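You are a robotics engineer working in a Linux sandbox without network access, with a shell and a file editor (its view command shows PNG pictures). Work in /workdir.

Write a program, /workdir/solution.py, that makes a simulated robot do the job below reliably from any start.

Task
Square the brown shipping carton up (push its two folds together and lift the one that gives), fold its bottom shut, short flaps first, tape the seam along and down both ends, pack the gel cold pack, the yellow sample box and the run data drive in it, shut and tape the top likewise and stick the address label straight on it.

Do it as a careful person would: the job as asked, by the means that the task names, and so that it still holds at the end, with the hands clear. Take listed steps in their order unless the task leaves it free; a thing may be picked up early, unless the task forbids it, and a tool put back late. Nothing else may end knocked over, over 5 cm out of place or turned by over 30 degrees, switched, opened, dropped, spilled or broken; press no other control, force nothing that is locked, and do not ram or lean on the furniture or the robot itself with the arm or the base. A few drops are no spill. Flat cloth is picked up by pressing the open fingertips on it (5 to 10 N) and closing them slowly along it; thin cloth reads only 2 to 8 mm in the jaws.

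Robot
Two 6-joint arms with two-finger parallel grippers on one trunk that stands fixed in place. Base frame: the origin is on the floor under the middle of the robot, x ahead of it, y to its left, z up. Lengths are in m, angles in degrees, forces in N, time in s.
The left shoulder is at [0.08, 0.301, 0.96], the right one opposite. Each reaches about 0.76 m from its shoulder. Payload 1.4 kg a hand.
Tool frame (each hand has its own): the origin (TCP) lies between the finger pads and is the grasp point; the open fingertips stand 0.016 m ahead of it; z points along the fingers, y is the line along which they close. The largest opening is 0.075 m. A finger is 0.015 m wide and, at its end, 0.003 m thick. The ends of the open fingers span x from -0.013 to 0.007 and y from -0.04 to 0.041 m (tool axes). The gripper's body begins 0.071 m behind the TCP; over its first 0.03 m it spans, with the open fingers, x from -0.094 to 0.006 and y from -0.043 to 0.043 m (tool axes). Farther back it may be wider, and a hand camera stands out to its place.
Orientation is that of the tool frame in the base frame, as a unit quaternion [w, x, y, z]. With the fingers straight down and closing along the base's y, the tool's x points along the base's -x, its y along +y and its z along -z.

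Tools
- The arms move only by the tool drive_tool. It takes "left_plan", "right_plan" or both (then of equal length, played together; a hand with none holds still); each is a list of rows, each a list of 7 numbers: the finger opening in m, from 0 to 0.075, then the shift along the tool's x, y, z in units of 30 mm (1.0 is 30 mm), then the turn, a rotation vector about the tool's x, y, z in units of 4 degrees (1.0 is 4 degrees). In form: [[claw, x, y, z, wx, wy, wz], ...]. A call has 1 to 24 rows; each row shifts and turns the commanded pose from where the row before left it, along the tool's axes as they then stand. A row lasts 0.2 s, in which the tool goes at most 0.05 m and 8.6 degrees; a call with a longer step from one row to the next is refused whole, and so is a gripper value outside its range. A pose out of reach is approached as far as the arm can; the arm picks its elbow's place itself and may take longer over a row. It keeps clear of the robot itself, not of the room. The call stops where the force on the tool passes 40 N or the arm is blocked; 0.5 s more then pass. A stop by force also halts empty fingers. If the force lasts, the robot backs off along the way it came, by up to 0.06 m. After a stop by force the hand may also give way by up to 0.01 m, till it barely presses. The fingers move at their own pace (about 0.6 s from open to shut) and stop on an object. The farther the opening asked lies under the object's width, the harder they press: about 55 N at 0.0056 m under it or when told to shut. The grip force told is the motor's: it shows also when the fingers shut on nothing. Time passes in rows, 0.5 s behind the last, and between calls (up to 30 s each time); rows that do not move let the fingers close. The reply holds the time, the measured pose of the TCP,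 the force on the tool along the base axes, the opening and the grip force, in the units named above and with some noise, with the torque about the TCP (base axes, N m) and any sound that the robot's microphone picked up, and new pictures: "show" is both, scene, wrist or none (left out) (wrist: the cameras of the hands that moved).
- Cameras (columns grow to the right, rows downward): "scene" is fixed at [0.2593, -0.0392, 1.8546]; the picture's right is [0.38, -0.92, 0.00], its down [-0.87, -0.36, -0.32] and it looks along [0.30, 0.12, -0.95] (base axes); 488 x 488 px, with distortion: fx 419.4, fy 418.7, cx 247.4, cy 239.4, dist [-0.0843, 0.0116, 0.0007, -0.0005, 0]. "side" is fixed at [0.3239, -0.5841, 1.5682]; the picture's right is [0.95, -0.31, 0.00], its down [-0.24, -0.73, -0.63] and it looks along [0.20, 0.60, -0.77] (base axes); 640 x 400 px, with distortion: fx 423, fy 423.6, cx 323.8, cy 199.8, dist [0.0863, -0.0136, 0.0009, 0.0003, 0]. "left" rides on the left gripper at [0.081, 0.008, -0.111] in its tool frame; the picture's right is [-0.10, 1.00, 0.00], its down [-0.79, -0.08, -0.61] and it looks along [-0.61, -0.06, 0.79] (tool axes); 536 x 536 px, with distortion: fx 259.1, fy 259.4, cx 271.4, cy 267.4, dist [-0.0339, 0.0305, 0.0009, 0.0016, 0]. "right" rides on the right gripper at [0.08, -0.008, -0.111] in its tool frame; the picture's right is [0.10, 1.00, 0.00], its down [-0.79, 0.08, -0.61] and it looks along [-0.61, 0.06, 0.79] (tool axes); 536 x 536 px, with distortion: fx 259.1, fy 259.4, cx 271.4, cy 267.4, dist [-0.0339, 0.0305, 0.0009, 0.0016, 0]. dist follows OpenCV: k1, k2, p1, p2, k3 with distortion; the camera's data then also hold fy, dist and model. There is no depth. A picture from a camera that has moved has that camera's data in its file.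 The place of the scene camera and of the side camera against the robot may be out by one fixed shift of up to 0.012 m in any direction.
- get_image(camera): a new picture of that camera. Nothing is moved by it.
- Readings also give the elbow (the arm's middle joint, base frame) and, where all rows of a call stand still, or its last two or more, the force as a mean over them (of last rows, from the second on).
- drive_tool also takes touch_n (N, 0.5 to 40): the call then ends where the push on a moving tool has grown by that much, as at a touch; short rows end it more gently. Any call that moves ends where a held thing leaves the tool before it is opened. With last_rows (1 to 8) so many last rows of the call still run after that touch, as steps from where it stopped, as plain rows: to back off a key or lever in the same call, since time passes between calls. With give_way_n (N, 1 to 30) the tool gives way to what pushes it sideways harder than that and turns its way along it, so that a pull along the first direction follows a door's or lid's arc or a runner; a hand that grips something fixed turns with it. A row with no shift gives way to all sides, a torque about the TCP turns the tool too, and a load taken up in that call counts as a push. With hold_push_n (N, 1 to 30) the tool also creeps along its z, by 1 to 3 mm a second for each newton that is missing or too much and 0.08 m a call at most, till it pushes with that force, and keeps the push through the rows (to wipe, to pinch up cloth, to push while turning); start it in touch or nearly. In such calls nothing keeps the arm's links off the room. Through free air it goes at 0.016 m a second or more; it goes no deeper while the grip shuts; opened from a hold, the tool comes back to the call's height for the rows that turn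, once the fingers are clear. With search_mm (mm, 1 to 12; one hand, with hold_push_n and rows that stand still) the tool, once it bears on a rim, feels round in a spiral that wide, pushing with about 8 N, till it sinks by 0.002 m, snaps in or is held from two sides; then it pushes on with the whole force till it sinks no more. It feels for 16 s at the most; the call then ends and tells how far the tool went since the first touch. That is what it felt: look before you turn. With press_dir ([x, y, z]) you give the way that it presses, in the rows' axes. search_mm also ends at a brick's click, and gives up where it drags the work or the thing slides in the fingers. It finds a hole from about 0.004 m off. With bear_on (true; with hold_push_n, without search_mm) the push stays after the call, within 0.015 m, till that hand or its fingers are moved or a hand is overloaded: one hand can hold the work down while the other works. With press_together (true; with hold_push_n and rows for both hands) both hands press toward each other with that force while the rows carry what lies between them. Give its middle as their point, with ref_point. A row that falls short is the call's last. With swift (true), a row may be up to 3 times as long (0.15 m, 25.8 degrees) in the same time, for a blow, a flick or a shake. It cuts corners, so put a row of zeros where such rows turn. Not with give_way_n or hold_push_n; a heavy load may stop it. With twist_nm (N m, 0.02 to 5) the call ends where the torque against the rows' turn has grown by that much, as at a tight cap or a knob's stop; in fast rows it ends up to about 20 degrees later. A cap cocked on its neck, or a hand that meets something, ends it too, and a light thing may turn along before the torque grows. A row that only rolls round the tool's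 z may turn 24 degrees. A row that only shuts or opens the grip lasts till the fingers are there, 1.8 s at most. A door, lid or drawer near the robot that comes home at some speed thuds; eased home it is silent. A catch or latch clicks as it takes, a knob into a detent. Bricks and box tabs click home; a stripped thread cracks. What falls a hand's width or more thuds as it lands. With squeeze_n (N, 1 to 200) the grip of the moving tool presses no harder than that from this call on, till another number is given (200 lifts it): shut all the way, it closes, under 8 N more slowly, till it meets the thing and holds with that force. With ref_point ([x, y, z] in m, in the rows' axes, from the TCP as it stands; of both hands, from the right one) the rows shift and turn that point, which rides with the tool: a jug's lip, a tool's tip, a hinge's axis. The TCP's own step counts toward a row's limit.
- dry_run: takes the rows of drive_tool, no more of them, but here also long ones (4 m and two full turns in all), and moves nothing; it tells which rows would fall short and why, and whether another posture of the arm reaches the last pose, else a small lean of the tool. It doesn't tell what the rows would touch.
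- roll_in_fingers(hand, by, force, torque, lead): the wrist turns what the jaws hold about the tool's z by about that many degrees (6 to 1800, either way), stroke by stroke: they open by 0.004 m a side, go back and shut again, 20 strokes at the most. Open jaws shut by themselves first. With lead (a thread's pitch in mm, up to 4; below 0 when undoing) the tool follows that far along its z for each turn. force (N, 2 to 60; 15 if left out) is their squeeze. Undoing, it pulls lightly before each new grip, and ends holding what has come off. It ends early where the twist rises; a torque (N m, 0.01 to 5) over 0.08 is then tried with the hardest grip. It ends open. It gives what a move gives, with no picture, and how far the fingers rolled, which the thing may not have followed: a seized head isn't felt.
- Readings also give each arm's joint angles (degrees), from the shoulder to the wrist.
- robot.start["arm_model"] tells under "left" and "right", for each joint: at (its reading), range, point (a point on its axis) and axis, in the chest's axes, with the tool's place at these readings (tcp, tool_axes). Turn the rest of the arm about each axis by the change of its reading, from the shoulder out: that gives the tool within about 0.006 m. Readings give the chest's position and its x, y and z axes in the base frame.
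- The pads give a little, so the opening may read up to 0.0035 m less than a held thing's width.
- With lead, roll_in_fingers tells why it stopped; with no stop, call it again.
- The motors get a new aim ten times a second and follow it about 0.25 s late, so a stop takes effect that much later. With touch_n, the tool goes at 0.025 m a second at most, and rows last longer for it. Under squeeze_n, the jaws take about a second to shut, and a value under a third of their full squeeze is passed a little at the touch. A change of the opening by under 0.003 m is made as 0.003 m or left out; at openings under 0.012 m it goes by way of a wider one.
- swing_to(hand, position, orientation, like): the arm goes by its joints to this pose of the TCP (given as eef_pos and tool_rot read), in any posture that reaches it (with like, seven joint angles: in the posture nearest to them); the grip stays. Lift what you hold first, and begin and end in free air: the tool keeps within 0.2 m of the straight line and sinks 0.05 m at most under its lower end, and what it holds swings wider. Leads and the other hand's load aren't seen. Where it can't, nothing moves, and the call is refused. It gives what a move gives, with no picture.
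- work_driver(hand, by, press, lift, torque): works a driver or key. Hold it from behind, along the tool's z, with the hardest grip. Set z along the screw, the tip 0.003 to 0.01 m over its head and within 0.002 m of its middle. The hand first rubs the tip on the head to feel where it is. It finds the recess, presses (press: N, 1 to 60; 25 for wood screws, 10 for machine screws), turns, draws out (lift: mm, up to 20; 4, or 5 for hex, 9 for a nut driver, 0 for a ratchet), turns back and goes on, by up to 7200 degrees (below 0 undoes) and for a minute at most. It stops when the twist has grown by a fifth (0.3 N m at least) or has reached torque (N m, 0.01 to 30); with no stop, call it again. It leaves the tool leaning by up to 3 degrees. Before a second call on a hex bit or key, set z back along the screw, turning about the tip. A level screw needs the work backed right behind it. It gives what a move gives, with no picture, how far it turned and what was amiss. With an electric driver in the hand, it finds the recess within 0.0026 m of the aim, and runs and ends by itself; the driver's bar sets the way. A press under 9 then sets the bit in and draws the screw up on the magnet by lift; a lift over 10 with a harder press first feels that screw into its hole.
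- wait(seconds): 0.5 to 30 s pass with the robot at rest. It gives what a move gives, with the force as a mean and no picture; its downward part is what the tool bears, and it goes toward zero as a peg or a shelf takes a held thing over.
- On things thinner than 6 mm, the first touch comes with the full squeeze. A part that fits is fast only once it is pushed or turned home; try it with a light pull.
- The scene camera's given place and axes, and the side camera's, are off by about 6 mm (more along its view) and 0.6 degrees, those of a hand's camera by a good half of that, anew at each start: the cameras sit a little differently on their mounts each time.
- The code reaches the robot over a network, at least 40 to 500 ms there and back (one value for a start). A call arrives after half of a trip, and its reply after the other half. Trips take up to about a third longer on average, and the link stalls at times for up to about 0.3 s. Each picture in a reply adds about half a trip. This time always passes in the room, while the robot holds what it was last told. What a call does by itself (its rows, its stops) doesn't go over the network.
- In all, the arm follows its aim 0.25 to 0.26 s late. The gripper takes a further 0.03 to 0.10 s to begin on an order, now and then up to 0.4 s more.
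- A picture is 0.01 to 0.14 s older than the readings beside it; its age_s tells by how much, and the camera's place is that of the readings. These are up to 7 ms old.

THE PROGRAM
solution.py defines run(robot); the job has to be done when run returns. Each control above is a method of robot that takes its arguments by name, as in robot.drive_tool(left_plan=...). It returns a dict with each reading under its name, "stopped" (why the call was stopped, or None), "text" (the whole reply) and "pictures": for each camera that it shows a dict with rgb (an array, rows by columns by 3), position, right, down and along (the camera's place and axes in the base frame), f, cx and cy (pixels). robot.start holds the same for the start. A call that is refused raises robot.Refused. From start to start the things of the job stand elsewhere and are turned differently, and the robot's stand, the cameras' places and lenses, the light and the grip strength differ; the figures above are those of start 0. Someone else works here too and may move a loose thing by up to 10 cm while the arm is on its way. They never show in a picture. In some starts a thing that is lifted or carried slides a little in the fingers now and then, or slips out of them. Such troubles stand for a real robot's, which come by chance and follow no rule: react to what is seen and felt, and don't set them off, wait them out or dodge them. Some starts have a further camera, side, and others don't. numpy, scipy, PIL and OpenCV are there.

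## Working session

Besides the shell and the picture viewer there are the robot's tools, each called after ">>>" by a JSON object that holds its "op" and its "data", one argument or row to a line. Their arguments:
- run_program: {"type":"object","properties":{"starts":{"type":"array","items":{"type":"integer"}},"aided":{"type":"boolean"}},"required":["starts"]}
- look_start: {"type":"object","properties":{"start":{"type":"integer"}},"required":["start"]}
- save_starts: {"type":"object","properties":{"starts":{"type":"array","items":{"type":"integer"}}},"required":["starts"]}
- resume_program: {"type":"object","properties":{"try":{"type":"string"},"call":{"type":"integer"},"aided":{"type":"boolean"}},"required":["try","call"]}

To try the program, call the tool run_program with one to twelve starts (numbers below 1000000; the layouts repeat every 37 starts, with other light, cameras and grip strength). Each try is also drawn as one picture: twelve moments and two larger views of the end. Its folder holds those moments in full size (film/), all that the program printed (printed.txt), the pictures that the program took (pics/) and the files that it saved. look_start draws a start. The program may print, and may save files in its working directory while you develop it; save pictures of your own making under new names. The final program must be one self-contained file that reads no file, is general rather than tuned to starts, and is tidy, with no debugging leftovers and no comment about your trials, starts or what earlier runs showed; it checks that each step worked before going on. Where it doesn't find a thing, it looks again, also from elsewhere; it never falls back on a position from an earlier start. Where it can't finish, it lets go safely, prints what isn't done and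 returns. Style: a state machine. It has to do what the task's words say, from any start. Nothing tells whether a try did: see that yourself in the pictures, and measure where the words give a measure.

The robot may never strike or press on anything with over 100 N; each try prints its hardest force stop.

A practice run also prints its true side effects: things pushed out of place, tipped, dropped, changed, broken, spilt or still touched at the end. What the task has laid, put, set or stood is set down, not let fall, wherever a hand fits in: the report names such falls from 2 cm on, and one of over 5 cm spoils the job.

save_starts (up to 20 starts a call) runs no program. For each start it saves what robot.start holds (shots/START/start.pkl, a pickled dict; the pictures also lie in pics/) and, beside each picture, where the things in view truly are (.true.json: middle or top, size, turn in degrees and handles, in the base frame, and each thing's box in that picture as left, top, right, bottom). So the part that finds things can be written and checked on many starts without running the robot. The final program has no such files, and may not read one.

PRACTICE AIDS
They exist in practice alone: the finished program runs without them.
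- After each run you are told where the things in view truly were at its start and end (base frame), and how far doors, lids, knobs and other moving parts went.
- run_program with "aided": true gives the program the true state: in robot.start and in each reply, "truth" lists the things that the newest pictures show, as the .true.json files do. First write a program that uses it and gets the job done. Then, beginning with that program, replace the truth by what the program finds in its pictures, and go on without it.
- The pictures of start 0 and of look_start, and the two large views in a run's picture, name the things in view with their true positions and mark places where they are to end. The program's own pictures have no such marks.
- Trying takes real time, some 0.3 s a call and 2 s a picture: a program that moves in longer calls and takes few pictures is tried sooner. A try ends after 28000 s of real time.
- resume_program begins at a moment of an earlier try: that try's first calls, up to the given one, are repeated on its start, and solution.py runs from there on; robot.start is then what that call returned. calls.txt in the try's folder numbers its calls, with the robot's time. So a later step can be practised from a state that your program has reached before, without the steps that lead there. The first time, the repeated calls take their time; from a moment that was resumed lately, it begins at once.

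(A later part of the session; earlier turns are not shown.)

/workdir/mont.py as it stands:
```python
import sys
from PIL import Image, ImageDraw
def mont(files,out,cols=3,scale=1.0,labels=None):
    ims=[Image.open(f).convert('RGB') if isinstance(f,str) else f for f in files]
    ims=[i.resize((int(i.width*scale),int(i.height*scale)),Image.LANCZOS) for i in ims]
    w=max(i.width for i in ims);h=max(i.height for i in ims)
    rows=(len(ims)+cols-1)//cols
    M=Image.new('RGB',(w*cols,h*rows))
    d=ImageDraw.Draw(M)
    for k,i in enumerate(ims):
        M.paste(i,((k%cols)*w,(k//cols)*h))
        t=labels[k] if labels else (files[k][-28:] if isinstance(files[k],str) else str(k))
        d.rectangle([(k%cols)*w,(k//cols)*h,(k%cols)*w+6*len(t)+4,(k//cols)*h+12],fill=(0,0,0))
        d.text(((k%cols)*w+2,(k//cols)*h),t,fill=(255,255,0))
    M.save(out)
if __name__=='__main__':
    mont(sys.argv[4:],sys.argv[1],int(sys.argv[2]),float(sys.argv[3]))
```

View /workdir/runs/102_start262/film.png

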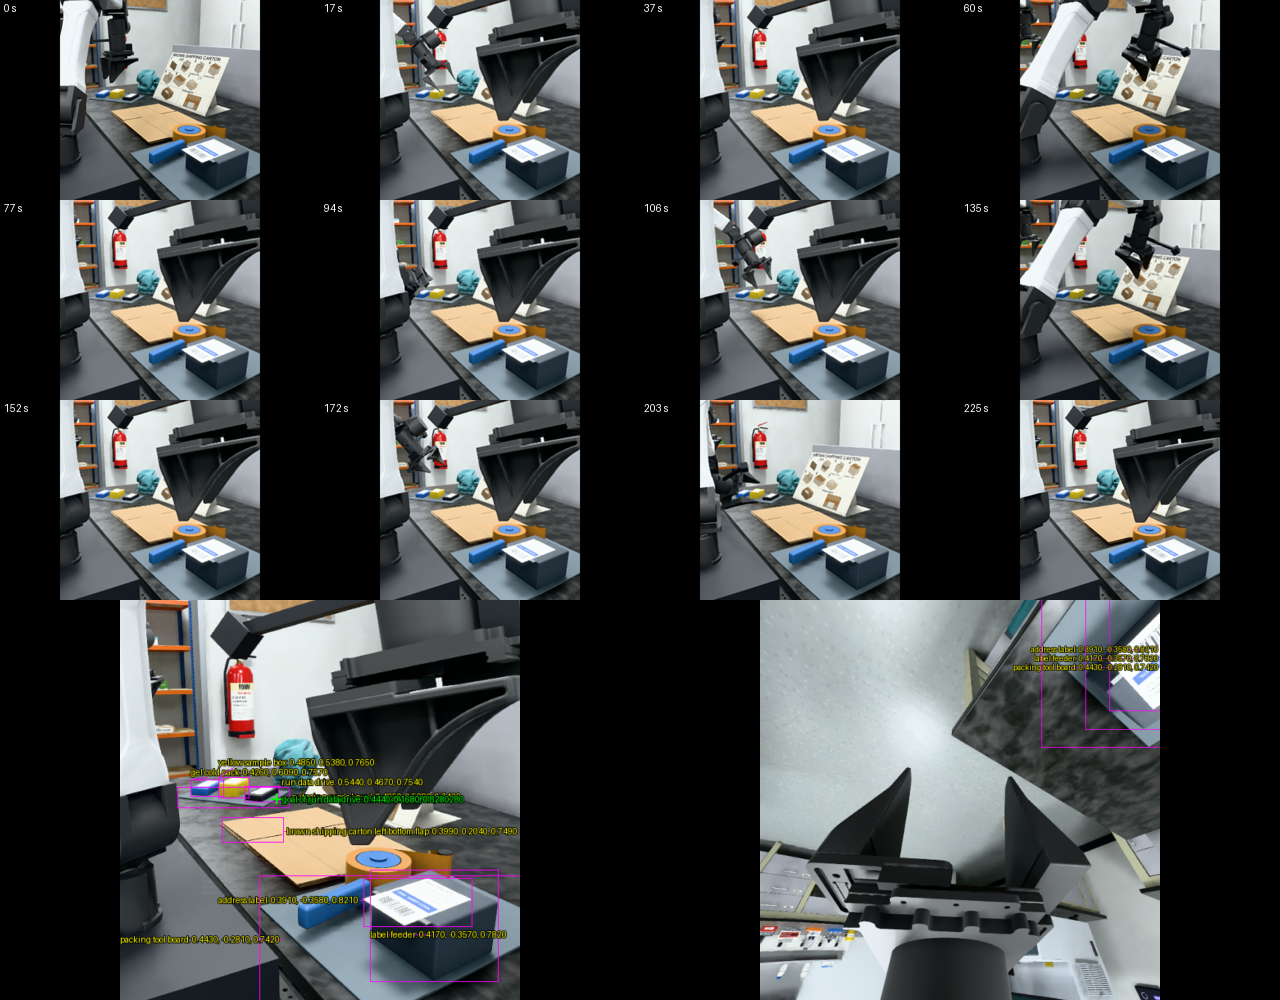

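```bash
cd /workdir && ls runs/102_start262 runs/102_start262/pics | head -70 && cat src/see.py src/carton.py
```

```text
runs/102_start262:
calls.txt
film
film.png
pics
printed.txt
solution.py

runs/102_start262/pics:
000_left.json
000_left.png
000_right.json
000_right.png
000_scene.json
000_scene.png
000_side.json
000_side.png
004_left.json
004_left.png
005_right.json
005_right.png
007_scene.json
007_scene.png
008_side.json
008_side.png
010_left.json
010_left.png
013_left.json
013_left.png
015_left.json
015_left.png
018_left.json
018_left.png
021_left.json
021_left.png
023_left.json
023_left.png
028_right.json
028_right.png
031_right.json
031_right.png
033_right.json
033_right.png
036_right.json
036_right.png
038_right.json
038_right.png
041_right.json
041_right.png
045_scene.json
045_scene.png
046_side.json
046_side.png
048_left.json
048_left.png
049_right.json
049_right.png
052_scene.json
052_scene.png
053_side.json
053_side.png
055_left.json
055_left.png
059_left.json
059_left.png
062_left.json
062_left.png
064_left.json
064_left.png
067_left.json


def on_table(x):
    return pose((x[0], x[1], TABLE), rz(x[2]))


def frames(spots):
    return poses(spots * (1, 1, 0) + TABLE * UP, spins(2, spots[:, 2]))


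def spot(T):
    return vec(T[0, 3], T[1, 3], heading(T[:3, 0]))


def showing(views, colour, points):
    """For each point, how much of a colour the pictures show there, and how many of them show the point."""
    total = count = 0
    for view in views:
        uv, seen = view.project(points)
        total, count = total + seen * view.like(colour)[view.index(uv)], count + seen
    return (total + 0.1) / (count + 0.3), count


def search(views, marks, centre, span, grain):
    """The spot on the table within a span round a centre where a thing's marks best meet their colours."""
    random, grain = np.random.default_rng(0), vec(grain[0], *grain)
    X = centre + span * random.uniform(-1, 1, (int(np.prod(2 * np.asarray(span) / grain + 1)) + 100, 3))
    for shrink in (0.7, 0.5, 0.3, 0.15, 0.07, 0):
        R, places = spins(2, X[:, 2]).transpose(0, 2, 1), X[:, None] * (1, 1, 0) + TABLE * UP
        shares = [showing(views, colour, points @ R + places)[0].mean(1) for colour, points in marks]
        score = np.exp(np.log(shares).mean(0))
        best = X[np.argsort(-score)[:30]]
        X = np.vstack([best, np.repeat(best, 12, 0) + random.normal(0, shrink, (360, 3)) * np.minimum(grain, span)])
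    return best[0], score.max()


def outline(polygons, count=8):
    """Samples along the sides of polygons: for each the point, one a little along and one a little inside."""
    sides = (np.roll(polygons, -1, 1) - polygons)[:, :, None]
    count = max(1, 4 * count // polygons.shape[1])
    p = polygons[:, :, None] + sides * ((np.arange(count) + 0.5) / count)[:, None]
    return np.stack([p, p + 0.01 * sides, p + 0.01 * (polygons.mean(1)[:, None, None] - p)], 3).reshape(-1, 3, 3)


def find_edges(view, T, colour, polygons, reach):
    """Where a colour ends near the silhouette of polygons: which samples, their pixels, normals and weights."""
    uv, seen = view.project(outline(polygons), T)
    normal = (uv[:, 1] - uv[:, 0])[:, ::-1] * (1, -1)
    normal *= -np.sign(((uv[:, 2] - uv[:, 0]) * normal).sum(1, keepdims=True))
    normal /= np.linalg.norm(normal, axis=1, keepdims=True) + 1e-9
    which = np.flatnonzero(seen[:, 0] & ~view.cover(polygons, T)[view.index(uv[:, 0] + 2.2 * normal)])
    uv, normal, t = uv[which, 0], normal[which], np.arange(-reach - 3, reach + 4)
    if not len(which):
        return which, uv, normal, np.zeros(0)
    grid = (uv[:, None] + normal[:, None] * t[:, None]).astype(np.float32)
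    strip = cv2.remap(view.rgb, grid[..., 0], grid[..., 1], cv2.INTER_LINEAR, borderMode=cv2.BORDER_REPLICATE)
    like, slope = likeness(strip, colour), np.linalg.norm(np.gradient(strip.astype(float), axis=1), axis=2)
    contrast = np.maximum((like[:, :-6] + like[:, 1:-5]) / 2 - np.minimum(like[:, 5:-1], like[:, 6:]), 0)
    score = contrast * slope[:, 3:-3] * np.exp(-0.7 * (t[3:-3] / reach) ** 2) * view.clear[view.index(grid[:, 6:])]
    rows, best = np.arange(len(uv)), score.argmax(1)
    before, peak, after = (slope[rows, best + k] for k in (2, 3, 4))
    shift = best - reach + np.clip((after - before) / (2 * np.maximum(2 * peak - before - after, 1e-3)), -1, 1)
    weight = (contrast[rows, best] > 0.25) * np.clip(score[rows, best] / 8 - 0.2, 0, 1)
    return which, uv + normal * shift[:, None], normal, weight


def fit_edges(scene, x, spread, reaches):
    """Bend unknowns, each within about its spread, till silhouettes lie on the pictures' edges.

    scene(x) lists (view, its pose, colour, polygons). Gives the unknowns, the doubt left in each, and the share of
    the visible silhouettes that lies on an edge.
    """
    middle, spread = np.array(x, float), np.asarray(spread, float)
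    x = middle.copy()

    def misses(x):
        return np.concatenate([((view.project(outline(polygons)[which, 0], T)[0] - pixels) * normal).sum(1)
                               for (view, T, _, polygons), (which, pixels, normal, _) in zip(scene(x), found)])

    for reach in reaches:
        found = [find_edges(*entry, reach) for entry in scene(x)]
        weight, miss = np.concatenate([edges[3] for edges in found]), misses(x)
        J = np.column_stack([misses(x + d) - miss for d in np.diag(spread * 1e-3)]) * 1e3
        step, scale = np.zeros(len(x)), max(1.0, reach / 5)
        for _ in range(6):
            w = weight / (scale ** 2 + (miss + J @ step) ** 2) / 3
            step = np.linalg.solve(J.T * w @ J + np.eye(len(x)), (middle - x) / spread - J.T * w @ miss)
        x, miss = x + step * spread, miss + J @ step
    doubt = np.sqrt(np.diag(np.linalg.inv(J.T * w @ J + np.eye(len(x))))) * spread
    return x, doubt, ((weight > 0) & (np.abs(miss) < 2.5)).sum() / max(len(miss), 1)


def find(views, thing, centre, span):
    """The frame on the table of a thing that lies within a span round a spot, or None."""
    x, score = search(views, thing.marks, centre, span, thing.grain)
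    x, doubt, share = fit_edges(lambda x: [(view, view.T, colour, apply(on_table(x), polygons))
                                           for view in views for colour, polygons in thing.parts],
                                x, (0.01, 0.01, 6), (9, 8, 5, 4, 3))
    find.last = x, score, doubt, share #D
    return on_table(x) if score > thing.least and share > 0.3 else None


def find_brink(views):
    """The frame of the table's front edge: the line on its top that shows as an edge in all the pictures."""
    X = np.array([(x, 0, yaw) for x in np.arange(0.14, 0.44, 0.004) for yaw in np.arange(-12, 12.1, 0.75)])
    pairs = np.array([[(x, y, 0) for y in np.arange(-0.5, 0.5, 0.025)] for x in (-0.006, 0.006)])
    points = np.array([apply(on_table(x), pairs) for x in X])
    total, count = 0, 100
    for view in views:
        uv, seen = view.project(points)
        grey = np.log(cv2.GaussianBlur(view.rgb.mean(2), (0, 0), 1) + 15)[view.index(uv)]
        seen = (seen & (view.like("card")[view.index(uv)] < 0.3)).all(1)
        total, count = total + (seen * np.minimum(np.abs(grey[:, 0] - grey[:, 1]), 0.4)).sum(1), count + seen.sum(1)
    find_brink.last = (total / count).max(), np.median(total / count) #D
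    return on_table(X[np.argmax(total / count)])


FLAP, TOP, END = 0.085, 0.0525, 0.124
SHORT, LONG = {"left": 1, "right": 3}, {"left": 0, "right": 2}

# Where tape has to lie on each face of the standing carton: from, to, and the face's normal.
TAPED = {"seam": ((0, -0.115, TOP), (0, 0.115, TOP), UP)}
TAPED.update({side + " end": ((0, y * END, TOP - 0.016), (0, y * END, TOP - 0.045), (0, y, 0)) for side, y in SIGN.items()})


def hinge(k):
    """Frame of an upper flap's crease (x outward, z up): k counts the walls round, the even ones being long."""
    return pose((0, 0, 0), rz(90 * k)) @ pose((0.122, 0, 0.047) if k % 2 else (0.087, 0, 0.0505))


def on_wall(k, height, along=0.0):
    """A point on the outside of a wall of the standing carton, and the wall's normal."""
    H = hinge(k)
    return apply(H, (0.002, along, height - H[2, 3])), H[:3, 0]


def on_flap(k, angle, radius):
    F = hinge(k) @ pose((0, 0, 0), ry(-angle))
    return apply(F, (0.002, 0, radius)), F[:3, 0]


class Carton(namedtuple("Carton", "spot angles")):
    """The carton in one of its shapes: where it is (x, y, heading) and the angles of its creases."""

    HEIGHT = 0.0

    @property
    def frame(self):
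        return moved(on_table(self.spot), self.HEIGHT * UP)

    def blocks(self, frame=None):
        frame = self.frame if frame is None else frame
        return [(frame @ T, size) for T, size in self.sheets()]

    def polygons(self, inset=0.0):
        corners = np.array([(1, -1, -1), (1, 1, -1), (1, 1, 1), (1, -1, 1)])
        return np.array([apply(T, corners * (np.array(size) / 2 - inset)) for T, size in self.blocks()])

    def touch(self, point, normal, turn=np.eye(3)):
        return Touch(apply(self.frame, point), self.frame[:3, :3] @ normal, self.blocks(), turn)


class Tube(Carton):
    """Lying on its front wall, under whose middle the frame is; its one angle is 0 when flat and 90 when square."""

    def sheets(self):
        lean = 0.172 * vec(0, -cos(self.angles[0]), sin(self.angles[0]))
        ring = vec(0, 0, 0.002) + np.outer((-1, 1, 1, -1), (0, 0.121, 0)) + np.outer((0, 0, 1, 1), lean)
        return [(pose((a + b) / 2, axes(b - a, np.cross(b - a, (1, 0, 0)))), (0.004, 0.27, np.linalg.norm(b - a)))
                for a, b in zip(ring, np.roll(ring, -1, 0))]


class Upright(Carton):
    """Standing on its shut bottom. The frame is amid the walls, y along the seam; the angles are the upper flaps'."""

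    HEIGHT, LEGS = 0.0525, 0.0

    def flaps(self, walls):
        return np.take(self.angles, list(walls.values()))

    def is_loose(self):
        """Whether no flap keeps the walls square yet."""
        return self.LEGS > 0 and max(self.angles) < 20

    def sheets(self):
        sheets = []
        for k, angle in enumerate(self.angles):
            width, height = 0.176 if k % 2 else 0.246, 0.101 + self.LEGS
            sheets.append((hinge(k) @ pose((0, 0, -height / 2)), (0.004, width, height)))
            sheets.append((hinge(k) @ pose(ry(-angle) @ UP * FLAP / 2, ry(-angle)), (0.004, width - 0.01, FLAP)))
        return sheets


class Inverted(Upright):
    """Standing bottom up on its open top flaps."""

    HEIGHT, LEGS = 0.1355, FLAP


class Toppled(Inverted):
    """Lying on a long wall, its shut bottom toward the robot."""

    HEIGHT, FACING = 0.089, -1

    @property
    def frame(self):
        return super().frame @ pose((self.FACING * FLAP / 2, 0, 0), ry(90 * self.FACING))


class ToppledAway(Toppled):
    FACING = 1


def card_marks(carton):
    return [("card", around(carton._replace(spot=np.zeros(3)).polygons(0.008), 3) - TABLE * UP)]


def card_beyond(views, carton, other):
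    """The share of card in those parts of the pictures that another shape of the carton would fill besides."""
    seen = np.concatenate([view.like("card")[view.cover(other.polygons(0.008)) & ~view.cover(carton.polygons()) & view.clear]
                           for view in views])
    return seen.sum() / (len(seen) + 30)


def shows_tape(views, carton, face="seam"):
    """Whether a stripe that is redder than the card runs along the seam of the shut carton, or down one of its ends.
    None if no picture shows that face."""
    (start, end, normal), shares = TAPED[face], []
    points = apply(carton.frame, np.linspace(start, end, 20) + np.outer((-0.05, -0.008, 0.008, 0.05), (1, 0, 0))[:, None])
    for view in views:
        uv, seen = view.project(points)
        if seen.all(0).sum() > 11 and unit(apply(inv(carton.frame), view.T[:3, 3]) - start) @ normal > 0.15:
            red, green, _ = cv2.GaussianBlur(view.rgb + 10.0, (0, 0), 1.5)[view.index(uv[:, seen.all(0)])].T
            redness = np.array([np.log(red / green) / 0.025, (red - green) / green.mean(1, keepdims=True) / 0.06])
            shares.append((redness[..., 1:3] - redness[..., ::3] > 1).all((0, 2)).mean())
    shows_tape.last = np.round(shares, 2) #D
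    return max(shares) > 0.82 if shares else None


def find_carton(views, guess, span=None):
    """A guess at the carton fitted to the pictures, and the share of its outline that they bear out."""
    def shaped(x):
        return guess._replace(spot=x[:3], angles=x[3:-1])

    def scene(x):
        F, askew = shaped(x).frame, np.eye(4)
        askew[1, 0] = x[-1] * (guess.HEIGHT > 0)
        polygons = apply(F @ askew @ inv(F), shaped(x).polygons())
        return [(view, view.T, "card", polygons) for view in views]

    start = guess.spot if span is None else search(views, card_marks(guess), guess.spot, span, (0.025, 12))[0]
    x, _, share = fit_edges(scene, np.r_[start, guess.angles, 0], [0.02, 0.02, 8, *[8] * len(guess.angles), 0.05], (28, 16, 9, 5, 4))
    find_carton.askew = x[-1] #D
    return shaped(x), share
```

```bash
cd /workdir && cat src/cam.py src/eyes.py src/bench.py
```

```text
# Each colour as ramps over hue, saturation and value: none, full from, full to, none.
ANY_HUE = (-2, -1, 361, 362)
COLOURS = {
    "card": ((19, 25, 44, 50), (0.19, 0.28, 2, 3), (0.08, 0.18, 2, 3)),
    "lit card": ((21, 27, 45, 52), (0.17, 0.26, 0.56, 0.66), (0.35, 0.62, 2, 3)),
    "orange": ((17, 24, 42, 48), (0.42, 0.6, 2, 3), (0.15, 0.3, 2, 3)),
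    "yellow": ((37, 44, 64, 72), (0.18, 0.42, 2, 3), (0.15, 0.3, 2, 3)),
    "blue": ((192, 203, 228, 240), (0.22, 0.42, 2, 3), (0.1, 0.2, 2, 3)),
    "shiny blue": ((192, 203, 232, 245), (0.06, 0.14, 2, 3), (0.1, 0.2, 2, 3)),
    "white": (ANY_HUE, (-1, 0, 0.18, 0.3), (0.45, 0.8, 2, 3)),
    "paper": (ANY_HUE, (-1, 0, 0.22, 0.32), (0.3, 0.6, 2, 3)),
    "grey": (ANY_HUE, (-1, 0, 0.24, 0.34), (0.14, 0.28, 0.74, 0.9)),
    "dark": (ANY_HUE, (-1, 0, 0.25, 0.4), (-1, 0, 0.25, 0.8)),
    "plain": (ANY_HUE, (-1, 0, 0.2, 0.3), (-1, 0, 2, 3)),
}


def likeness(rgb, colour):
    """How much each pixel looks like a named colour, from 0 to 1."""
    hue, saturation, value = cv2.split(cv2.cvtColor(rgb.astype(np.float32) / 255, cv2.COLOR_RGB2HSV))
    channels = hue, saturation * 1.5 * value / (value + 0.47), value
    return np.prod([np.interp(c, ramp, (0, 1, 1, 0)) for c, ramp in zip(channels, COLOURS[colour])], 0)


class Camera:
    """A picture with its lens and its place in the base frame."""

    def __init__(self, pic, name=None, joints=None):
        self.name, self.joints, self.rgb = name, joints, np.asarray(pic["rgb"])
        self.h, self.w = self.rgb.shape[:2]
        u, _, vt = np.linalg.svd(np.column_stack([pic["right"], pic["down"], pic["along"]]).astype(float))
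        self.T = self.given = pose(np.asarray(pic["position"], float), u @ vt)
        self.K = np.array([[pic["f"], 0, pic["cx"]], [0, pic.get("fy", pic["f"]), pic["cy"]], [0, 0, 1.0]])
        self.dist = np.asarray(pic.get("dist", np.zeros(5)), float)
        self.clear = np.ones((self.h, self.w), bool)
        self.maps = {}

    def place(self, mount, faults=None):
        """Where the camera truly is, by its seat on its mount and, on a hand, by the faults of the arm."""
        T = self.given @ nudge(mount)
        return fk(self.name, self.joints, faults) @ inv(fk(self.name, self.joints, AS_READ)) @ T if self.name in SIDES else T

    def hide(self, centres, radii):
        """Mark the pixels in which these balls stand."""
        rays = self.rays(np.stack(np.meshgrid(np.arange(1.5, self.w, 4), np.arange(1.5, self.h, 4)), -1))
        to = centres - self.T[:3, 3]
        square = (to * to).sum(1) - radii ** 2
        covered = (rays @ to[square > 0].T > np.sqrt(square[square > 0])).any(-1)
        self.clear &= cv2.resize(covered.astype(np.uint8), (self.w, self.h)) == 0

    def like(self, colour):
        if colour not in self.maps:
            self.maps[colour] = cv2.GaussianBlur(likeness(self.rgb, colour), (0, 0), 0.8)
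        return self.maps[colour]

    def index(self, uv):
        return np.clip(uv[..., 1] + 0.5, 0, self.h - 1).astype(int), np.clip(uv[..., 0] + 0.5, 0, self.w - 1).astype(int)

    def project(self, points, T=None):
        """Pixels of base-frame points, and which of them the picture shows."""
        p = apply(inv(self.T if T is None else T), points)
        z = np.maximum(p[..., 2], 1e-4)
        x, y = np.clip(p[..., 0] / z, -3, 3), np.clip(p[..., 1] / z, -3, 3)
        k1, k2, p1, p2, k3 = self.dist
        r2 = x * x + y * y
        gain = 1 + r2 * (k1 + r2 * (k2 + r2 * k3))
        u = self.K[0, 0] * (x * gain + 2 * p1 * x * y + p2 * (r2 + 2 * x * x)) + self.K[0, 2]
        v = self.K[1, 1] * (y * gain + p1 * (r2 + 2 * y * y) + 2 * p2 * x * y) + self.K[1, 2]
        widest = 1.5 * (self.w ** 2 + self.h ** 2) / (2 * self.K[0, 0]) ** 2
        inside = (p[..., 2] > 0.01) & (r2 < widest) & (u >= 0) & (v >= 0) & (u <= self.w - 1) & (v <= self.h - 1)
        uv = np.clip(np.stack([u, v], -1), -3000, 3000)
        return uv, inside & self.clear[self.index(uv)]

    def rays(self, pixels):
        pixels = np.asarray(pixels, float)
        n = cv2.undistortPoints(pixels.reshape(-1, 1, 2), self.K, self.dist).reshape(pixels.shape)
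        d = np.insert(n, 2, 1, axis=-1) @ self.T[:3, :3].T
        return d / np.linalg.norm(d, axis=-1, keepdims=True)

    def cover(self, polygons, T=None):
        """Which pixels these convex polygons fill."""
        mask = np.zeros((self.h, self.w), np.uint8)
        for corners in self.project(polygons, T)[0]:
            cv2.fillConvexPoly(mask, np.round(corners * 8).astype(np.int32), 1, shift=3)
        return mask > 0


def base_per_zero(side):
    """The arms read true with their fingers straight down, so errors of the joints' zeros come with one of the base."""
    places = [(vec(0.06, 0.3 * SIGN[side], z) + rz(a) @ vec(r, 0, 0), aim(a, 0))
              for a in (-40, 0, 40) for r in (0.25, 0.35, 0.45) for z in (0.78, 0.92)]
    Q = ik_rows(side, np.array([pose(p, R) for p, R in places]), AS_READ)[0]
    tips = np.array([arm_points(side, Q, 1e-4 * row)[4][:, :3, 3].ravel() for row in np.eye(13, 12)])
    J = (tips[:12] - tips[12]).T
    return -np.linalg.lstsq(J[:, :6], J[:, 6:], rcond=None)[0]


class Eyes:
    """Takes pictures, each with the true place of its camera and with the arms masked out."""

    def __init__(self, arms):
        self.arms, start = arms, arms.robot.start
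        self.fixed = [name for name in start["pictures"] if name not in SIDES]
        self.mount = {name: np.zeros(6) for name in [*self.fixed, *SIDES]}

    def look(self, *names):
        arms, views = self.arms, []
        for name in names:
            joints = arms.joints(name) if name in SIDES else None
            view = Camera(arms.call("get_image", camera=name)["pictures"][name], name, joints)
            view.T = view.place(self.mount[name])
            for side in SIDES:
                centres, radii = arms.balls(side)
                view.hide(centres[0], radii + (0.001 if side == name else 0.006))
            views.append(view)
        return views

    def overview(self):
        return self.look(*self.fixed)

    def viewpoints(self, side, point, distances, other):
        """Tool poses from which a hand's camera looks down on a point, and the ways in which it looks."""
        ways = ATTITUDES @ vec(-sin(19), 0, cos(19))
        R, ways = ATTITUDES[ways[:, 2] < -0.3], ways[ways[:, 2] < -0.3]
        T = poses(point - ways * np.resize(distances, len(R))[:, None] - R @ hand_balls(0)[-2, :3], R)
        good = rate(self.arms.room, side, [T], 0.075, others=[other], touch=()) > 0.95
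        return T[good], ways[good]

    def lookout(self, side, point, distance, swerve, dip, other):
        """A tool pose that shows a point from the arm's own side, or from so many degrees round it."""
        wanted = rz(heading(point - vec(0.06, 0.3 * SIGN[side], 0)) + swerve) @ vec(cos(dip), 0, -sin(dip))
        for share in (1, 0.85, 0.7):
            T, ways = self.viewpoints(side, point, share * distance, other)
            if len(T):
                return T[np.argmax(ways @ wanted - np.abs(ik_rows(side, T)[0][:, 5]) / 600)]
        return self.arms.at(side)

    def tour(self, side, point, count):
        """Pictures of a point from postures that differ as much as may be."""
        T, ways = self.viewpoints(side, point, np.linspace(0.32, 0.42, 7), self.arms.balls(other_side(side)))
        T = T[ways[:, 2] < -0.6]
        Q = ik_rows(side, np.concatenate([self.arms.at(side)[None], T]))[0] * vec(1.5, 1.5, 1, 1, 1, 0.6)
        chosen, views, last = [0], [], 0
        for _ in range(count):
            chosen.append(np.linalg.norm(Q[:, None] - Q[chosen], axis=2).min(1).argmax())
        for _ in range(count):
            chosen.remove(last)
            last = min(chosen, key=lambda i: np.abs(Q[i] - Q[last]).max())
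            self.arms.go({side: T[last - 1]})
            views += self.look(side)
        return views

    def calibrate(self, views, carton):
        """Learn the faults of the arms and the seats of all cameras from pictures of the flat carton."""
        names, (colour, panels), coupling = list(self.mount), THINGS["flat carton"].parts[0], both(base_per_zero)
        spread = [0.015, 0.015, 1.5] + [0.002, 0.002, 0.002, 0.3, 0.3, 0.2, 0.5, 0.8, 0.6, 2.5, 1.5, 1.5] * 2
        for name in names:
            spread += [0.003, 0.003, 0.006, 0.35, 0.35, 0.35] if name in SIDES else [0.008, 0.008, 0.012, 0.5, 0.5, 0.5]

        def unpack(x):
            faults = {side: v + np.r_[coupling[side] @ v[6:], np.zeros(6)] for side, v in zip(SIDES, x[3:27].reshape(2, 12))}
            return faults, dict(zip(names, x[27:].reshape(-1, 6)))

        def scene(x):
            (faults, mount), polygons = unpack(x), apply(on_table(x), panels)
            return [(view, view.place(mount[view.name], faults.get(view.name)), colour, polygons) for view in views]

        x, _, share = fit_edges(scene, np.r_[spot(carton), np.zeros(len(spread) - 3)], spread, (45, 30, 16, 8, 4, 4))
        if share > 0.78:
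            faults, self.mount = unpack(x)
            FAULTS.update(faults)
            for view in views:
                view.T = view.place(self.mount[view.name])
        self.last = x, share; log('calibration', share, x[:3], *FAULTS.values()) #D
        return share > 0.78


class Bench:
    """The arms, the cameras and what is known of the things on the table."""

    def __init__(self, robot):
        FAULTS.update(both(lambda side: np.zeros(12)))
        self.room = Room()
        self.arms = Arms(robot, self.room)
        self.eyes = Eyes(self.arms)
        self.places, self.held, self.views = {}, {}, []
        self.carton, self.brink, self.doubted = None, None, False
        self.room.put("table", pose((0.7, 0, TABLE - 0.05)), (1.1, 2, 0.1))
        self.room.put("unseen low", pose((0.7, 0, TABLE)), (1, 2, 0.2))
        self.room.put("unseen far", pose((1.1, 0, TABLE)), (1, 2, 0.56))

    def note(self, name, F):
        self.places[name] = F
        self.room.swap(name, [(F @ pose(middle), size) for middle, size in BULK[name]])

    def note_carton(self, carton):
        self.carton = carton
        self.room.swap("carton", carton.blocks())

    def take_up(self, side, name, held, balls, weight=0.0, middle=(0, 0, 0), tip=None):
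        """Note a thing as held: its frame in the tool's, and in its own frame its bulk, middle and working point."""
        self.held[side] = name, held
        self.room.drop(name)
        self.arms.carry(side, [(*apply(held, ball[:3]), ball[3]) for ball in balls], weight, apply(held, middle),
                        TIP if tip is None else apply(held, tip))

    def let_go(self, side, opening):
        self.held.pop(side, None)
        self.arms.carry(side)
        self.arms.trim[side] = np.zeros(6)
        self.arms.relax(side)
        self.arms.grip(side, opening, squeeze_n=200)

    def withdraw(self):
        """Note where a thing has slipped out, and lift both hands off whatever they are near."""
        arms, lifts, targets = self.arms, np.arange(0, 0.23, 0.02), {}
        for side in filter(arms.emptied, SIDES):
            name, held = self.held.pop(side)
            arms.carry(side)
            self.note(name, on_table(spot(arms.at(side) @ held)))
        for side in SIDES:
            if side not in self.held and arms.width(side) > arms.claw[side] + 0.001:
                self.let_go(side, 0.07)
            T = np.array([moved(arms.at(side), lift * UP) for lift in lifts])
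            Q, margin = ik_rows(side, T)
            gap = np.minimum(self.room.clearance(side, Q, arms.width(side)), 0.03)
            targets[side] = T[np.argmax(gap - lifts / 50 - (margin < min(0, margin[0])))]
        arms.move(targets, 0.012)

    def floor_room(self, spots, footprint, overhang, skip=()):
        """For each spot, how far the points of a footprint keep from other things and from hanging too far over."""
        points = footprint @ spins(2, spots[:, 2]).transpose(0, 2, 1) + frames(spots)[:, None, :3, 3]
        inside = apply(inv(self.brink), points)[..., 0] + overhang
        return np.minimum(self.room.distance(points, ("table", "carton") + skip), inside).min(1)

    def stand_aside(self, *sides):
        self.arms.go({side: aside(side) for side in sides})

    def look_at(self, point, sides, distance, swerve=0.0, dip=60.0):
        targets, balls = {}, both(self.arms.balls)
        for side in sides:
            other = balls[other_side(side)] if targets or len(sides) == 1 else None
            targets[side] = self.eyes.lookout(side, point, distance, -swerve * SIGN[side], dip, other)
            balls[side] = self.room.posed(side, targets[side], 0.075)
        self.arms.go(targets)
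        return self.eyes.look(*sides)

    def calibrate(self):
        """Find the flat carton and measure the arms and cameras against it."""
        for swerve in (10, 30, -10):
            views = self.look_at(vec(0.45, 0.05, TABLE), SIDES, 0.45, swerve)
            self.stand_aside(*SIDES)
            before = self.eyes.overview()
            sightings = (find(some, THINGS["flat carton"], vec(0.45, 0.1, 0), vec(0.25, 0.3, 70))
                         for some in (before, views[:1], views[1:]))
            carton = next((F for F in sightings if F is not None), None)
            if carton is None:
                continue
            for side in SIDES:
                views += self.eyes.tour(side, apply(carton, (0, -0.085, 0.01)), 6)
                self.stand_aside(side)
            after = self.eyes.overview()
            again = find(after, THINGS["flat carton"], spot(carton), vec(0.12, 0.12, 30))
            log('carton', spot(carton), again is not None and spot(again)) #D
            if (again is None or np.abs(again - carton)[:2, 3].max() < 0.006) and self.eyes.calibrate(views + after, carton):
                self.note_carton(find_carton(views + after, Tube(spot(carton), (2,)))[0])
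                return views + after
        raise GiveUp("the flat carton wasn't seen well enough")

    def survey(self):
        views = self.calibrate()
        self.room.fence_pole()
        self.brink, fixed = find_brink(views), views[-len(self.eyes.fixed):]
        log('brink', spot(self.brink), *find_brink.last) #D
        areas = [(["leaflet"], SIDES, vec(0.7, 0.1, 0), vec(0.2, 0.3, 35)),
                 (list(SIZES), ["left"], vec(0.45, 0.5, 0), vec(0.3, 0.3, 90)),
                 (["tape gun", "address label"], ["right"], vec(0.42, -0.36, 0), vec(0.27, 0.3, 50))]
        for names, sides, centre, span in areas:
            for swerve, dip in ((10, 70), (35, 60), (-25, 60)):
                near = self.look_at(vec(*centre[:2], TABLE), sides, 0.48, swerve, dip)
                for name in names:
                    F = find(fixed + near, THINGS[name], centre, span)
                    self.told(name, F) #D
                    if F is not None:
                        self.note(name, F)
                names = [name for name in names if name not in self.places]
                if not names:
                    break
            else:
                raise GiveUp("the %s wasn't found" % names[0])
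        self.note("tool board", self.places["address label"])
        self.note("goods board", self.places["yellow sample box"])
        self.room.drop("unseen")

    def overview_of(self, name):
        """The fixed cameras' pictures, with the carton masked out where it stands before a thing."""
        views = self.eyes.overview()
        for view in views:
            if np.linalg.norm((view.T - self.carton.frame)[:3, 3]) < np.linalg.norm((view.T - self.places.get(name, view.T))[:3, 3]):
                view.clear &= ~view.cover(self.carton.polygons())
        return views

    def sight(self, name, side):
        """Look at a thing from near by, with the hand that is to take it; farther round if it isn't there."""
        centre = spot(self.places[name])
        for swerve, dip, distance, span in ((0, 75, 0.3, (0.02, 0.02, 15)), (0, 75, 0.45, (0.13, 0.13, 180)),
                                            (35, 60, 0.48, (0.2, 0.2, 180)), (-35, 60, 0.48, (0.2, 0.2, 180))):
            views = self.look_at(self.places[name][:3, 3], [side], distance, swerve, dip) + self.overview_of(name)
            for some in (views, views[:1]):
                F = find(some, THINGS[name], centre, vec(*span))
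                self.told(name, F) #D
                if F is not None:
                    self.note(name, F)
                    return F
        raise GiveUp("the %s wasn't found again" % name)

    def see_carton(self, *guesses):
        """Look at the carton with all cameras and note which of the guesses it is, and where."""
        guesses, views = guesses or [self.carton], []
        for swerve, dip in ((25, 45), (0, 60), (45, 35)):
            free = [side for side in SIDES if not len(self.room.load[side])]
            views += self.look_at(guesses[0].polygons().mean((0, 1)), free, 0.47, swerve, dip) + self.eyes.overview()
            for span in (None, vec(0.13, 0.13, 50)):
                carton, share = max((find_carton(views, guess, span) for guess in guesses), key=lambda found: found[1])
                carton, share = find_carton(views, carton)
                self.told_carton(carton, share) #D
                if share > (0.65 if span is None else 0.5):
                    self.note_carton(carton)
                    self.views = views
                    return carton
        raise GiveUp("the carton wasn't recognised")

    def see_way_up(self):
        """With one end open, the carton's outline is alike whichever way it lies; its tape tells which."""
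        wrong = [shape(self.carton.spot, (90,) * 4) for shape in (Inverted, Toppled, ToppledAway)]
        x = self.see_carton(self.carton, *wrong).spot
        fits = [find_carton(self.views, guess._replace(spot=x))[0] for guess in (Upright(x, (0,) * 4), *wrong)]
        faces = [sum(bool(shows_tape(self.views, fit, face)) for face in TAPED) for fit in fits[1:]]
        self.note_carton(find_carton(self.views, fits[np.argmax([0, *faces])])[0])
        self.told_carton(self.carton, max(faces)) #D
        return self.carton

    def approach(self, targets, name="carton"):
        """Go to poses close to a thing, and make sure that it is still there. A doubt is raised only once in a row."""
        self.arms.go(targets)
        marks, F = (card_marks(self.carton), on_table(self.carton.spot)) if name == "carton" else (THINGS[name].marks, self.places[name])
        views = self.overview_of(name) + self.eyes.look(*targets)
        here, best = (search(views, marks, spot(F), span, (0.02, 15))[1] for span in (vec(0.005, 0.005, 2), vec(0.11, 0.11, 30)))
        log('glance', name, 'p%d' % DEV['pic'], here, best) #D
        self.doubted = best > 1.1 * here and not self.doubted
        if self.doubted:
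            raise Again("the %s has been moved" % name)
```

```bash
cd /workdir && cat lib.py src/dev.py; cat m.sh; ./m.sh 102_start262 4 0.7 007 008 010 013 015 018 021 023 028 031 033 036
```

```text
import os
def log(*a): pass
for f in open('/workdir/src/order').read().split(): exec(compile(open('/workdir/src/'+f).read(),f,'exec'))
import pickle,glob,json
np.set_printoptions(precision=3,suppress=True,linewidth=200)
def pk(run,i): return pickle.load(open(glob.glob(f'/workdir/runs/{run}*/p{int(i):03d}_*.pkl')[0],'rb'))
from tab import truth
def start(s): return pickle.load(open(f'/workdir/shots/{s}/start.pkl','rb'))
def grid_img(ims,cols,name='a'):
    h=max(i.shape[0] for i in ims); w=max(i.shape[1] for i in ims)
    ims=[cv2.copyMakeBorder(np.ascontiguousarray(i),0,h-i.shape[0]+1,0,w-i.shape[1]+1,0) for i in ims]
    while len(ims)%cols: ims.append(ims[0]*0)
    cv2.imwrite(f'/workdir/v/{name}.png',np.vstack([np.hstack(ims[i:i+cols]) for i in range(0,len(ims),cols)])[...,::-1])
def tag(im,t): im=np.ascontiguousarray(im); cv2.putText(im,str(t),(3,14),0,.5,(255,255,0),1); return im
def cam(run,i):
    d=pk(run,i); f=glob.glob(f'/workdir/runs/{run}*/p{int(i):03d}_*.png')[0]; d['rgb']=cv2.imread(f)[...,::-1].copy(); return Camera(d),d
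def cuboid(T,size):
    P=apply(T,np.array([(x,y,z) for x in(-.5,.5) for y in(-.5,.5) for z in(-.5,.5)])*size)
    return [(P[i],P[j]) for i in range(8) for j in range(i) if bin(i^j).count('1')==1]
def draw(im,c,segs,col=(255,0,0),k=1,T=None):
    for a,b in segs:
        uv,ok=c.project(np.linspace(a,b,8),T)
        for i in range(7):
            if ok[i] and ok[i+1]: cv2.line(im,tuple((((uv[i]+.5)*k-.5)*16).astype(int)),tuple((((uv[i+1]+.5)*k-.5)*16).astype(int)),col,1,cv2.LINE_AA,4)
    return im
def flat_frame(T):
    g=lambda n:T.get('brown shipping carton '+n,T.get(n))
    c=np.array(T['brown shipping carton']['centre']); w=g('back wall')
    yaw=heading(c-w['pivot'])-90 if w else T['brown shipping carton']['yaw']+90
    return pose(vec(*c[:2],0.74),rz(yaw))
def gun_frame(T):
    t=T['blue tape gun']; return pose(t['handles'][0], rz(heading(np.array(t['centre']) - t['handles'][0]) - 10.5))
def sample(c,P,image=None):
    uv,seen=c.project(P); uv=uv.astype(np.float32); return cv2.remap(c.rgb if image is None else image,uv[...,0],uv[...,1],cv2.INTER_LINEAR),seen
def start_views(s,names=('scene','side'),room=Room()):
    st=start(s); V=[]
    for n in names:
        c=Camera(st['pictures'][n],n)
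        for k in SIDES:
            b=room.balls(k,ik(k,read_pose(st,k),AS_READ)[0],.075); c.hide(b[0][0],b[1]+.004)
        V.append(c)
    return V
def polys(im,c,P,col=(255,0,0),k=1,T=None): return draw(im,c,[(p[i-1],p[i]) for p in P for i in range(len(p))],col,k,T)
def true_spot(T,n):
    if n=='flat carton': return spot(flat_frame(T)) if 'brown shipping carton' in T else None
    if n=='tape gun': return spot(gun_frame(T)) if 'blue tape gun' in T else None
    if n in T: return vec(*T[n]['centre'][:2],T[n]['yaw']+90*(n=='address label'))
def run_views(run,ids=None,room=Room()):
    V=[]
    for f in sorted(glob.glob(f'/workdir/runs/{run}/p[0-9]*.pkl') or glob.glob(f'/workdir/runs/{run}_*/p[0-9]*.pkl')):
        i=int(f.split('/')[-1][1:4]); n=f.split('_')[-1][:-4]
        if ids is not None and i not in ids: continue
        d=pickle.load(open(f,'rb')); d['rgb']=cv2.imread(f[:-3]+'png')[...,::-1].copy(); q=both(lambda k:ik(k,read_pose(d['r'],k),AS_READ)[0])
        c=Camera(d,n,q.get(n)); c.i=i; c.d=d
        if 'faults' in d: FAULTS.update(d['faults']); c.T=c.place(d['mount'][n]); room.load=d['load']
        for k in SIDES: b=room.balls(k,q[k],d['r'][k+'_grip_width']); c.hide(b[0][0],b[1]+(.001 if k==n else .006))
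        V.append(c)
    return V
def bare_eyes(names=('scene','side')):
    e=Eyes.__new__(Eyes); e.fixed=list(names); e.mount={n:np.zeros(6) for n in (*names,*SIDES)}; FAULTS.update(both(lambda k:np.zeros(12))); return e
def tri(V,px):
    A=np.zeros((3,3)); b=np.zeros(3)
    for v,p in zip(V,px): d=v.rays(vec(*p)); M=np.eye(3)-np.outer(d,d); A+=M; b+=M@v.T[:3,3]
    return np.linalg.solve(A,b)
def why(room,side,T,op=0,other=None,skip=(),touch=('carton','table')):
    q,m=ik(side,T); c,r=room.balls(side,q,op); N=['tip']*2+['fin']*2+['fb']*4+['body']*4+['motor','cam','brk']+['load']*len(room.load[side])+['m5','wrist','pitch','elbow','fore','fore','fore','up','up','up','sh']; o=[]
    for n in room.blocks:
        if n.startswith(skip): continue
        R=Room(); R.blocks={n:room.blocks[n]}; g=(R.distance(c[0])-r)[:-1]
        if n.startswith(touch): g[:4]=1
        o.append((round(float(g.min()),3),n,N[g.argmin()]))
    o.append((round(float(apart((c[:,:-10],r[:-10]),(c[:,-3:],r[-3:]+.02))[0]),3),'own'))
    if other is not None: o.append((round(float(apart(shy((c,r)),shy(other))[0]),3),'other'))
    return q.round(),round(m),sorted(o)[:2]
def job_at(run,n,pic=None):
    """Job restored from a snapshot, readings of a picture (else the told joints)"""
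    class R: start=start(0)
    job=Job(R); d,f,_=pickle.load(open(sorted(glob.glob(f'/workdir/runs/{run}*/s{n:04d}_*.pk'),key=os.path.getmtime)[-1],'rb')); FAULTS.update(f)
    P=dict(job=job,bench=job.bench,arms=job.arms,room=job.bench.room,eyes=job.bench.eyes,**{k:v for k,v in vars(job).items() if k in('gun','packer','labeller','taper')})
    for m,o in P.items():
        for k,v in d.get(m,{}).items(): setattr(o,k,globals()[v[1]](*v[2]) if isinstance(v,tuple) and len(v)==3 and isinstance(v[0],str) else v)
    a=job.arms; a.reply=pk(run,pic)['r'] if pic else {**a.reply,**{k+'_joint angles':np.insert(a.told[k],2,0) for k in SIDES},**{k+'_grip_width':a.claw[k] for k in SIDES}}
    return job
import re
def sees(run):
    """(last picture id, carton, share, truth text) of the last fit for each look"""
    o={}
    for l in open(glob.glob(f'/workdir/runs/{run}*/log.txt')[0]):
        m=re.match(r'SEE p(\d+) (\w+) (\[.*?\]) (\[.*?\]) ([\d.]+) \|(.*)',l)
        if m: o[int(m[1])]=(int(m[1]),globals()[m[2]](np.array(eval(m[3])),eval(m[4])),float(m[5]),m[6])
    return list(o.values())
def bare_views(run,ids,room=Room()):
    V=run_views(run,ids)
    for v in V:
        v.clear[:]=True; r=v.d['r']
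        for k in SIDES: b=room.balls(k,ik(k,read_pose(r,k),AS_READ)[0],r[k+'_grip_width']); v.hide(b[0][0],b[1]+(.001 if k==v.name else .006))
    return V


import pickle, time, base64, zlib, traceback
from PIL import Image
LOG = open('log.txt', 'w'); DEV = dict(n=0, pic=0, T={}, fresh={})
def log(*a):
    print(*[np.round(x, 3).tolist() if isinstance(x, np.ndarray) else (round(float(x), 3) if isinstance(x, (float, np.floating)) else x) for x in a], file=LOG, flush=True)
_call = Arms.call
def call(s, name, **a):
    try: r = _call(s, name, **a)
    except s.robot.Refused as e: log('  >>refused', name, str(e)[:150]); raise
    DEV['n'] += 1
    for t in r.get('truth', []): k = t['name'].replace('brown shipping carton ', ''); DEV['T'][k] = t; DEV['fresh'][k] = DEV['n']
    extra = [l for l in r['text'].split('\n') if not l.startswith(('time', 'left_', 'right_', 'chest', 'stops so')) and 'allow a turn' not in l and l != 'heard: rip']
    if extra and name != 'get_image': log('  >>#%d' % DEV['n'], [e[:200] for e in extra])
    for c, p in (r.get('pictures') or {}).items():
        DEV['pic'] += 1; f = 'p%03d_%s' % (DEV['pic'], c); Image.fromarray(p['rgb']).save(f + '.png', compress_level=1)
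        pickle.dump(dict({k: v for k, v in p.items() if k != 'rgb'}, r={k: v for k, v in s.reply.items() if k not in ('pictures', 'arm_model')}, T=DEV['T'], fresh=DEV['fresh'], n=DEV['n'], state=DEV.get('state'), faults=FAULTS, mount=DEV['job'].bench.eyes.mount, load=s.room.load), open(f + '.pkl', 'wb'))
    return r
Arms.call = call
def true_spot(n):
    T = DEV['T']; k = {'flat carton': 'brown shipping carton', 'tape gun': 'blue tape gun', 'leaflet': 'carton leaflet'}.get(n, n)
    if k not in T or DEV['fresh'][k] < DEV['n'] - 4: return None
    t = T[k]
    if n == 'tape gun': return vec(*t['handles'][0][:2], heading(np.array(t['centre']) - t['handles'][0]) - 10.5)
    x = vec(*t['centre'][:2], t['yaw'] + (0 if n in SIZES else 90))
    return spot(on_table(x) @ pose((-0.091, 0, 0))) if n == 'leaflet' else x
def told(s, n, F):
    x, score, doubt, share = find.last; t = true_spot(n); e = None if t is None else vec(*(x - t)[:2] * 1000, wrap(x[2] - t[2], 180)).round()
    log('!! find' if F is None or (e is not None and np.abs(e).max() > 7) else 'find', n, 'p%d' % DEV['pic'], x, 'err', e, round(float(score), 2), round(float(share), 2), F is not None)
Bench.told = told

def true_carton():
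    """(description, frame of the wall centre with x toward the top flaps)"""
    T = DEV['T']; f = lambda n: round(T[n]['now']) if n in T and DEV['fresh'][n] > DEV['n'] - 5 else None
    if 'back wall' not in T: return []
    c = T['brown shipping carton']; i = T.get('inside'); o = ['wall', f('back wall') and 180 - f('back wall')]
    if c['centre'][2] < 0.76: o = ['front', vec(*c['centre'][:2], wrap(c['yaw'] + 90, 180))] + o
    elif i: o = ['in', vec(*i['top'], wrap(i['yaw'] + 90 - 30, 180) + 30), 'tilt', c.get('tilt')] + o
    for e in ('bottom', 'top'):
        a = [f('%s %s flap' % (n, e)) for n in ('left', 'right', 'front', 'back')]
        if any(a): o += [e[0], a]
    return o
def told_carton(s, c, share): log('SEE', 'p%d' % DEV['pic'], type(c).__name__, c.spot, np.round(c.angles), round(float(share), 2), 'sk', round(find_carton.askew * 57), '|', *true_carton())
def peek(s, tag, picture=True):
    a, B = s.arms, s.carton.frame
    if not DEV.get('peek') or DEV['state'] not in DEV['peek']: return
    if picture: a.call('get_image', camera=s.eyes.fixed[-1])
    log('  ', tag, *[x for k in SIDES for x in (k[0], (apply(inv(B), a.point(k)) * 1000).round(), (B[:3, :3].T @ a.spring(k)).round())], *(['p%d' % DEV['pic']] + true_carton() if picture else []))
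Bench.told_carton, Bench.peek = told_carton, peek
def told_item(s, n):
    b = s.bench; b.eyes.look('left'); t = DEV['T'][n]; B = b.carton.frame
    log('item', n[:6], 'p%d' % DEV['pic'], (apply(inv(B), t['centre']) * 1000).round(), 'yaw', round(wrap(t['yaw'] - b.carton.spot[2] - 90, 180)), 'tilt', t.get('tilt'), t.get('foot_top_z'), 'tcp', (apply(inv(B), s.arms.at('left')[:3, 3]) * 1000).round(), s.arms.spring('left').round(), DEV['n'] - DEV['fresh'][n], *true_carton()[:2])
def told_label(s, tag):
    b = s.bench; tag == 'true' or b.eyes.look(b.eyes.fixed[-1]); t = DEV['T']['address label']; B = b.carton.frame if tag not in ('pinched', 'out') else b.places['address label']
    log('label', tag, 'p%d' % DEV['pic'], (apply(inv(B), t['centre']) * 1000).round(), 'yaw', round(wrap(t['yaw'] - heading(B[:3, 0]), 90)), 'tilt', t.get('tilt'), 'tcp', (apply(inv(B), s.arms.at('right')[:3, 3]) * 1000).round(), s.arms.width('right'), s.arms.spring('right').round(), DEV['n'] - DEV['fresh']['address label'])
Packer.told, Labeller.told = told_item, told_label
def parts(job): return dict(job=job, bench=job.bench, arms=job.arms, room=job.bench.room, eyes=job.bench.eyes, **{k: v for k, v in vars(job).items() if k in ('gun', 'packer', 'labeller', 'taper')})
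def plain(v): return not (hasattr(v, '__dict__') and not isinstance(v, (dict, tuple)))
def snapshot(job):
    d = {n: {k: (('@', type(v).__name__, tuple(v)) if isinstance(v, Carton) else v) for k, v in vars(o).items() if plain(v) and k not in ('reply', 'robot', 'views', 'entries')} for n, o in parts(job).items()}
    return pickle.dumps((d, FAULTS, {k: v for k, v in DEV.items() if k in ('n', 'pic', 'T', 'fresh', 'state')}))
def restore(job, data):
    d, faults, dev = pickle.loads(data); FAULTS.update(faults); DEV.update(dev)
    for n, o in parts(job).items():
        for k, v in d.get(n, {}).items(): setattr(o, k, globals()[v[1]](*v[2]) if isinstance(v, tuple) and len(v) == 3 and isinstance(v[0], str) else v)
    return dev['state']
def dev_run(robot, saved=None, stop=(), peek=(), first=None, again=0, most=3):
    DEV['job'] = job = Job(robot); state = 'survey'; t0 = time.time()
    if saved: state = restore(job, zlib.decompress(base64.b64decode(saved)))
    state = first or state; DEV['peek'] = peek; DEV['again'] = again
    try:
        while state != 'done':
            DEV['state'] = state; open('s%04d_%s.pk' % (DEV['n'], state), 'wb').write(snapshot(job))
            log('STATE', state, '#%d' % DEV['n'], 'sim', round(job.arms.reply['time']), 'real', round(time.time() - t0), 'cpu', round(time.process_time()))
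            if state in stop or job.visits[state] >= most + 3 * (state in ('square', 'take_gun', 'pack', 'short_flaps')): break
            state = job.step(state)
    except Exception: log('!! END', traceback.format_exc()[-500:])
    log('END', state, '#%d' % DEV['n'], 'real', round(time.time() - t0))
#!/bin/bash
# m.sh run cols scale ids...   (ids: numbers of my own pictures, or a camera name for all of it)
cd /workdir; d=$(ls -d runs/$1*); c=$2; s=$3; shift 3; f=""
for i in "$@"; do if [[ $i =~ ^[0-9]+$ ]]; then f="$f $(ls $d/p$(printf %03d $i)_*.png)"; else f="$f $(ls $d/p[0-9]*_$i.png)"; fi; done
python3 mont.py v/a.png $c $s $fls: cannot access 'runs/102_start262/p007_*.png': No such file or directory
./m.sh: line 4: printf: 008: invalid octal number
ls: cannot access 'runs/102_start262/p000_*.png': No such file or directory
ls: cannot access 'runs/102_start262/p008_*.png': No such file or directory
ls: cannot access 'runs/102_start262/p011_*.png': No such file or directory
ls: cannot access 'runs/102_start262/p013_*.png': No such file or directory
./m.sh: line 4: printf: 018: invalid octal number
ls: cannot access 'runs/102_start262/p001_*.png': No such file or directory
ls: cannot access 'runs/102_start262/p017_*.png': No such file or directory
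ls: cannot access 'runs/102_start262/p019_*.png': No such file or directory
./m.sh: line 4: printf: 028: invalid octal number
ls: cannot access 'runs/102_start262/p002_*.png': No such file or directory
ls: cannot access 'runs/102_start262/p025_*.png': No such file or directory
ls: cannot access 'runs/102_start262/p027_*.png': No such file or directory
ls: cannot access 'runs/102_start262/p030_*.png': No such file or directory
Traceback (most recent call last):
  File "/workdir/mont.py", line 17, in <module>
    mont(sys.argv[4:],sys.argv[1],int(sys.argv[2]),float(sys.argv[3]))
    ~~~~^^^^^^^^^^^^^^^^^^^^^^^^^^^^^^^^^^^^^^^^^^^^^^^^^^^^^^^^^^^^^^
  File "/workdir/mont.py", line 6, in mont
    w=max(i.width for i in ims);h=max(i.height for i in ims)
ValueError: max() iterable argument is empty
```

```bash
cd /workdir && d=runs/102_start262/pics; python3 mont.py v/a.png 4 0.62 $d/004_left.png $d/005_right.png $d/007_scene.png $d/008_side.png $d/0{10,13,15,18,21,23}_left.png $d/0{28,31,33,36,38,41}_right.png; cat $d/010_left.json | head -c 900; echo; head -20 runs/102_start262/calls.txt | cut -c1-200
```

```text
{"position": [0.4843, 0.2391, 1.0223], "right": [-0.9967, -0.0025, -0.082], "down": [0.014, 0.9794, -0.2013], "along": [0.0808, -0.2017, -0.9761], "f": 259.1, "cx": 271.4, "cy": 267.4, "fy": 259.4, "dist": [-0.0339, 0.0305, 0.0009, 0.0016, 0], "model": "radial", "age_s": 0.028}
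1 2.2 s drive_tool
2 5.8 s drive_tool
3 6.0 s get_image
4 6.3 s get_image
5 10.3 s drive_tool
6 10.5 s get_image
7 10.7 s get_image
8 14.2 s drive_tool
9 14.4 s get_image
10 17.2 s drive_tool
11 17.4 s get_image
12 22.0 s drive_tool
13 22.2 s get_image
14 25.4 s drive_tool
15 25.6 s get_image
16 28.4 s drive_tool
17 28.6 s get_image
18 31.4 s drive_tool
19 31.6 s get_image
20 37.2 s drive_tool
```

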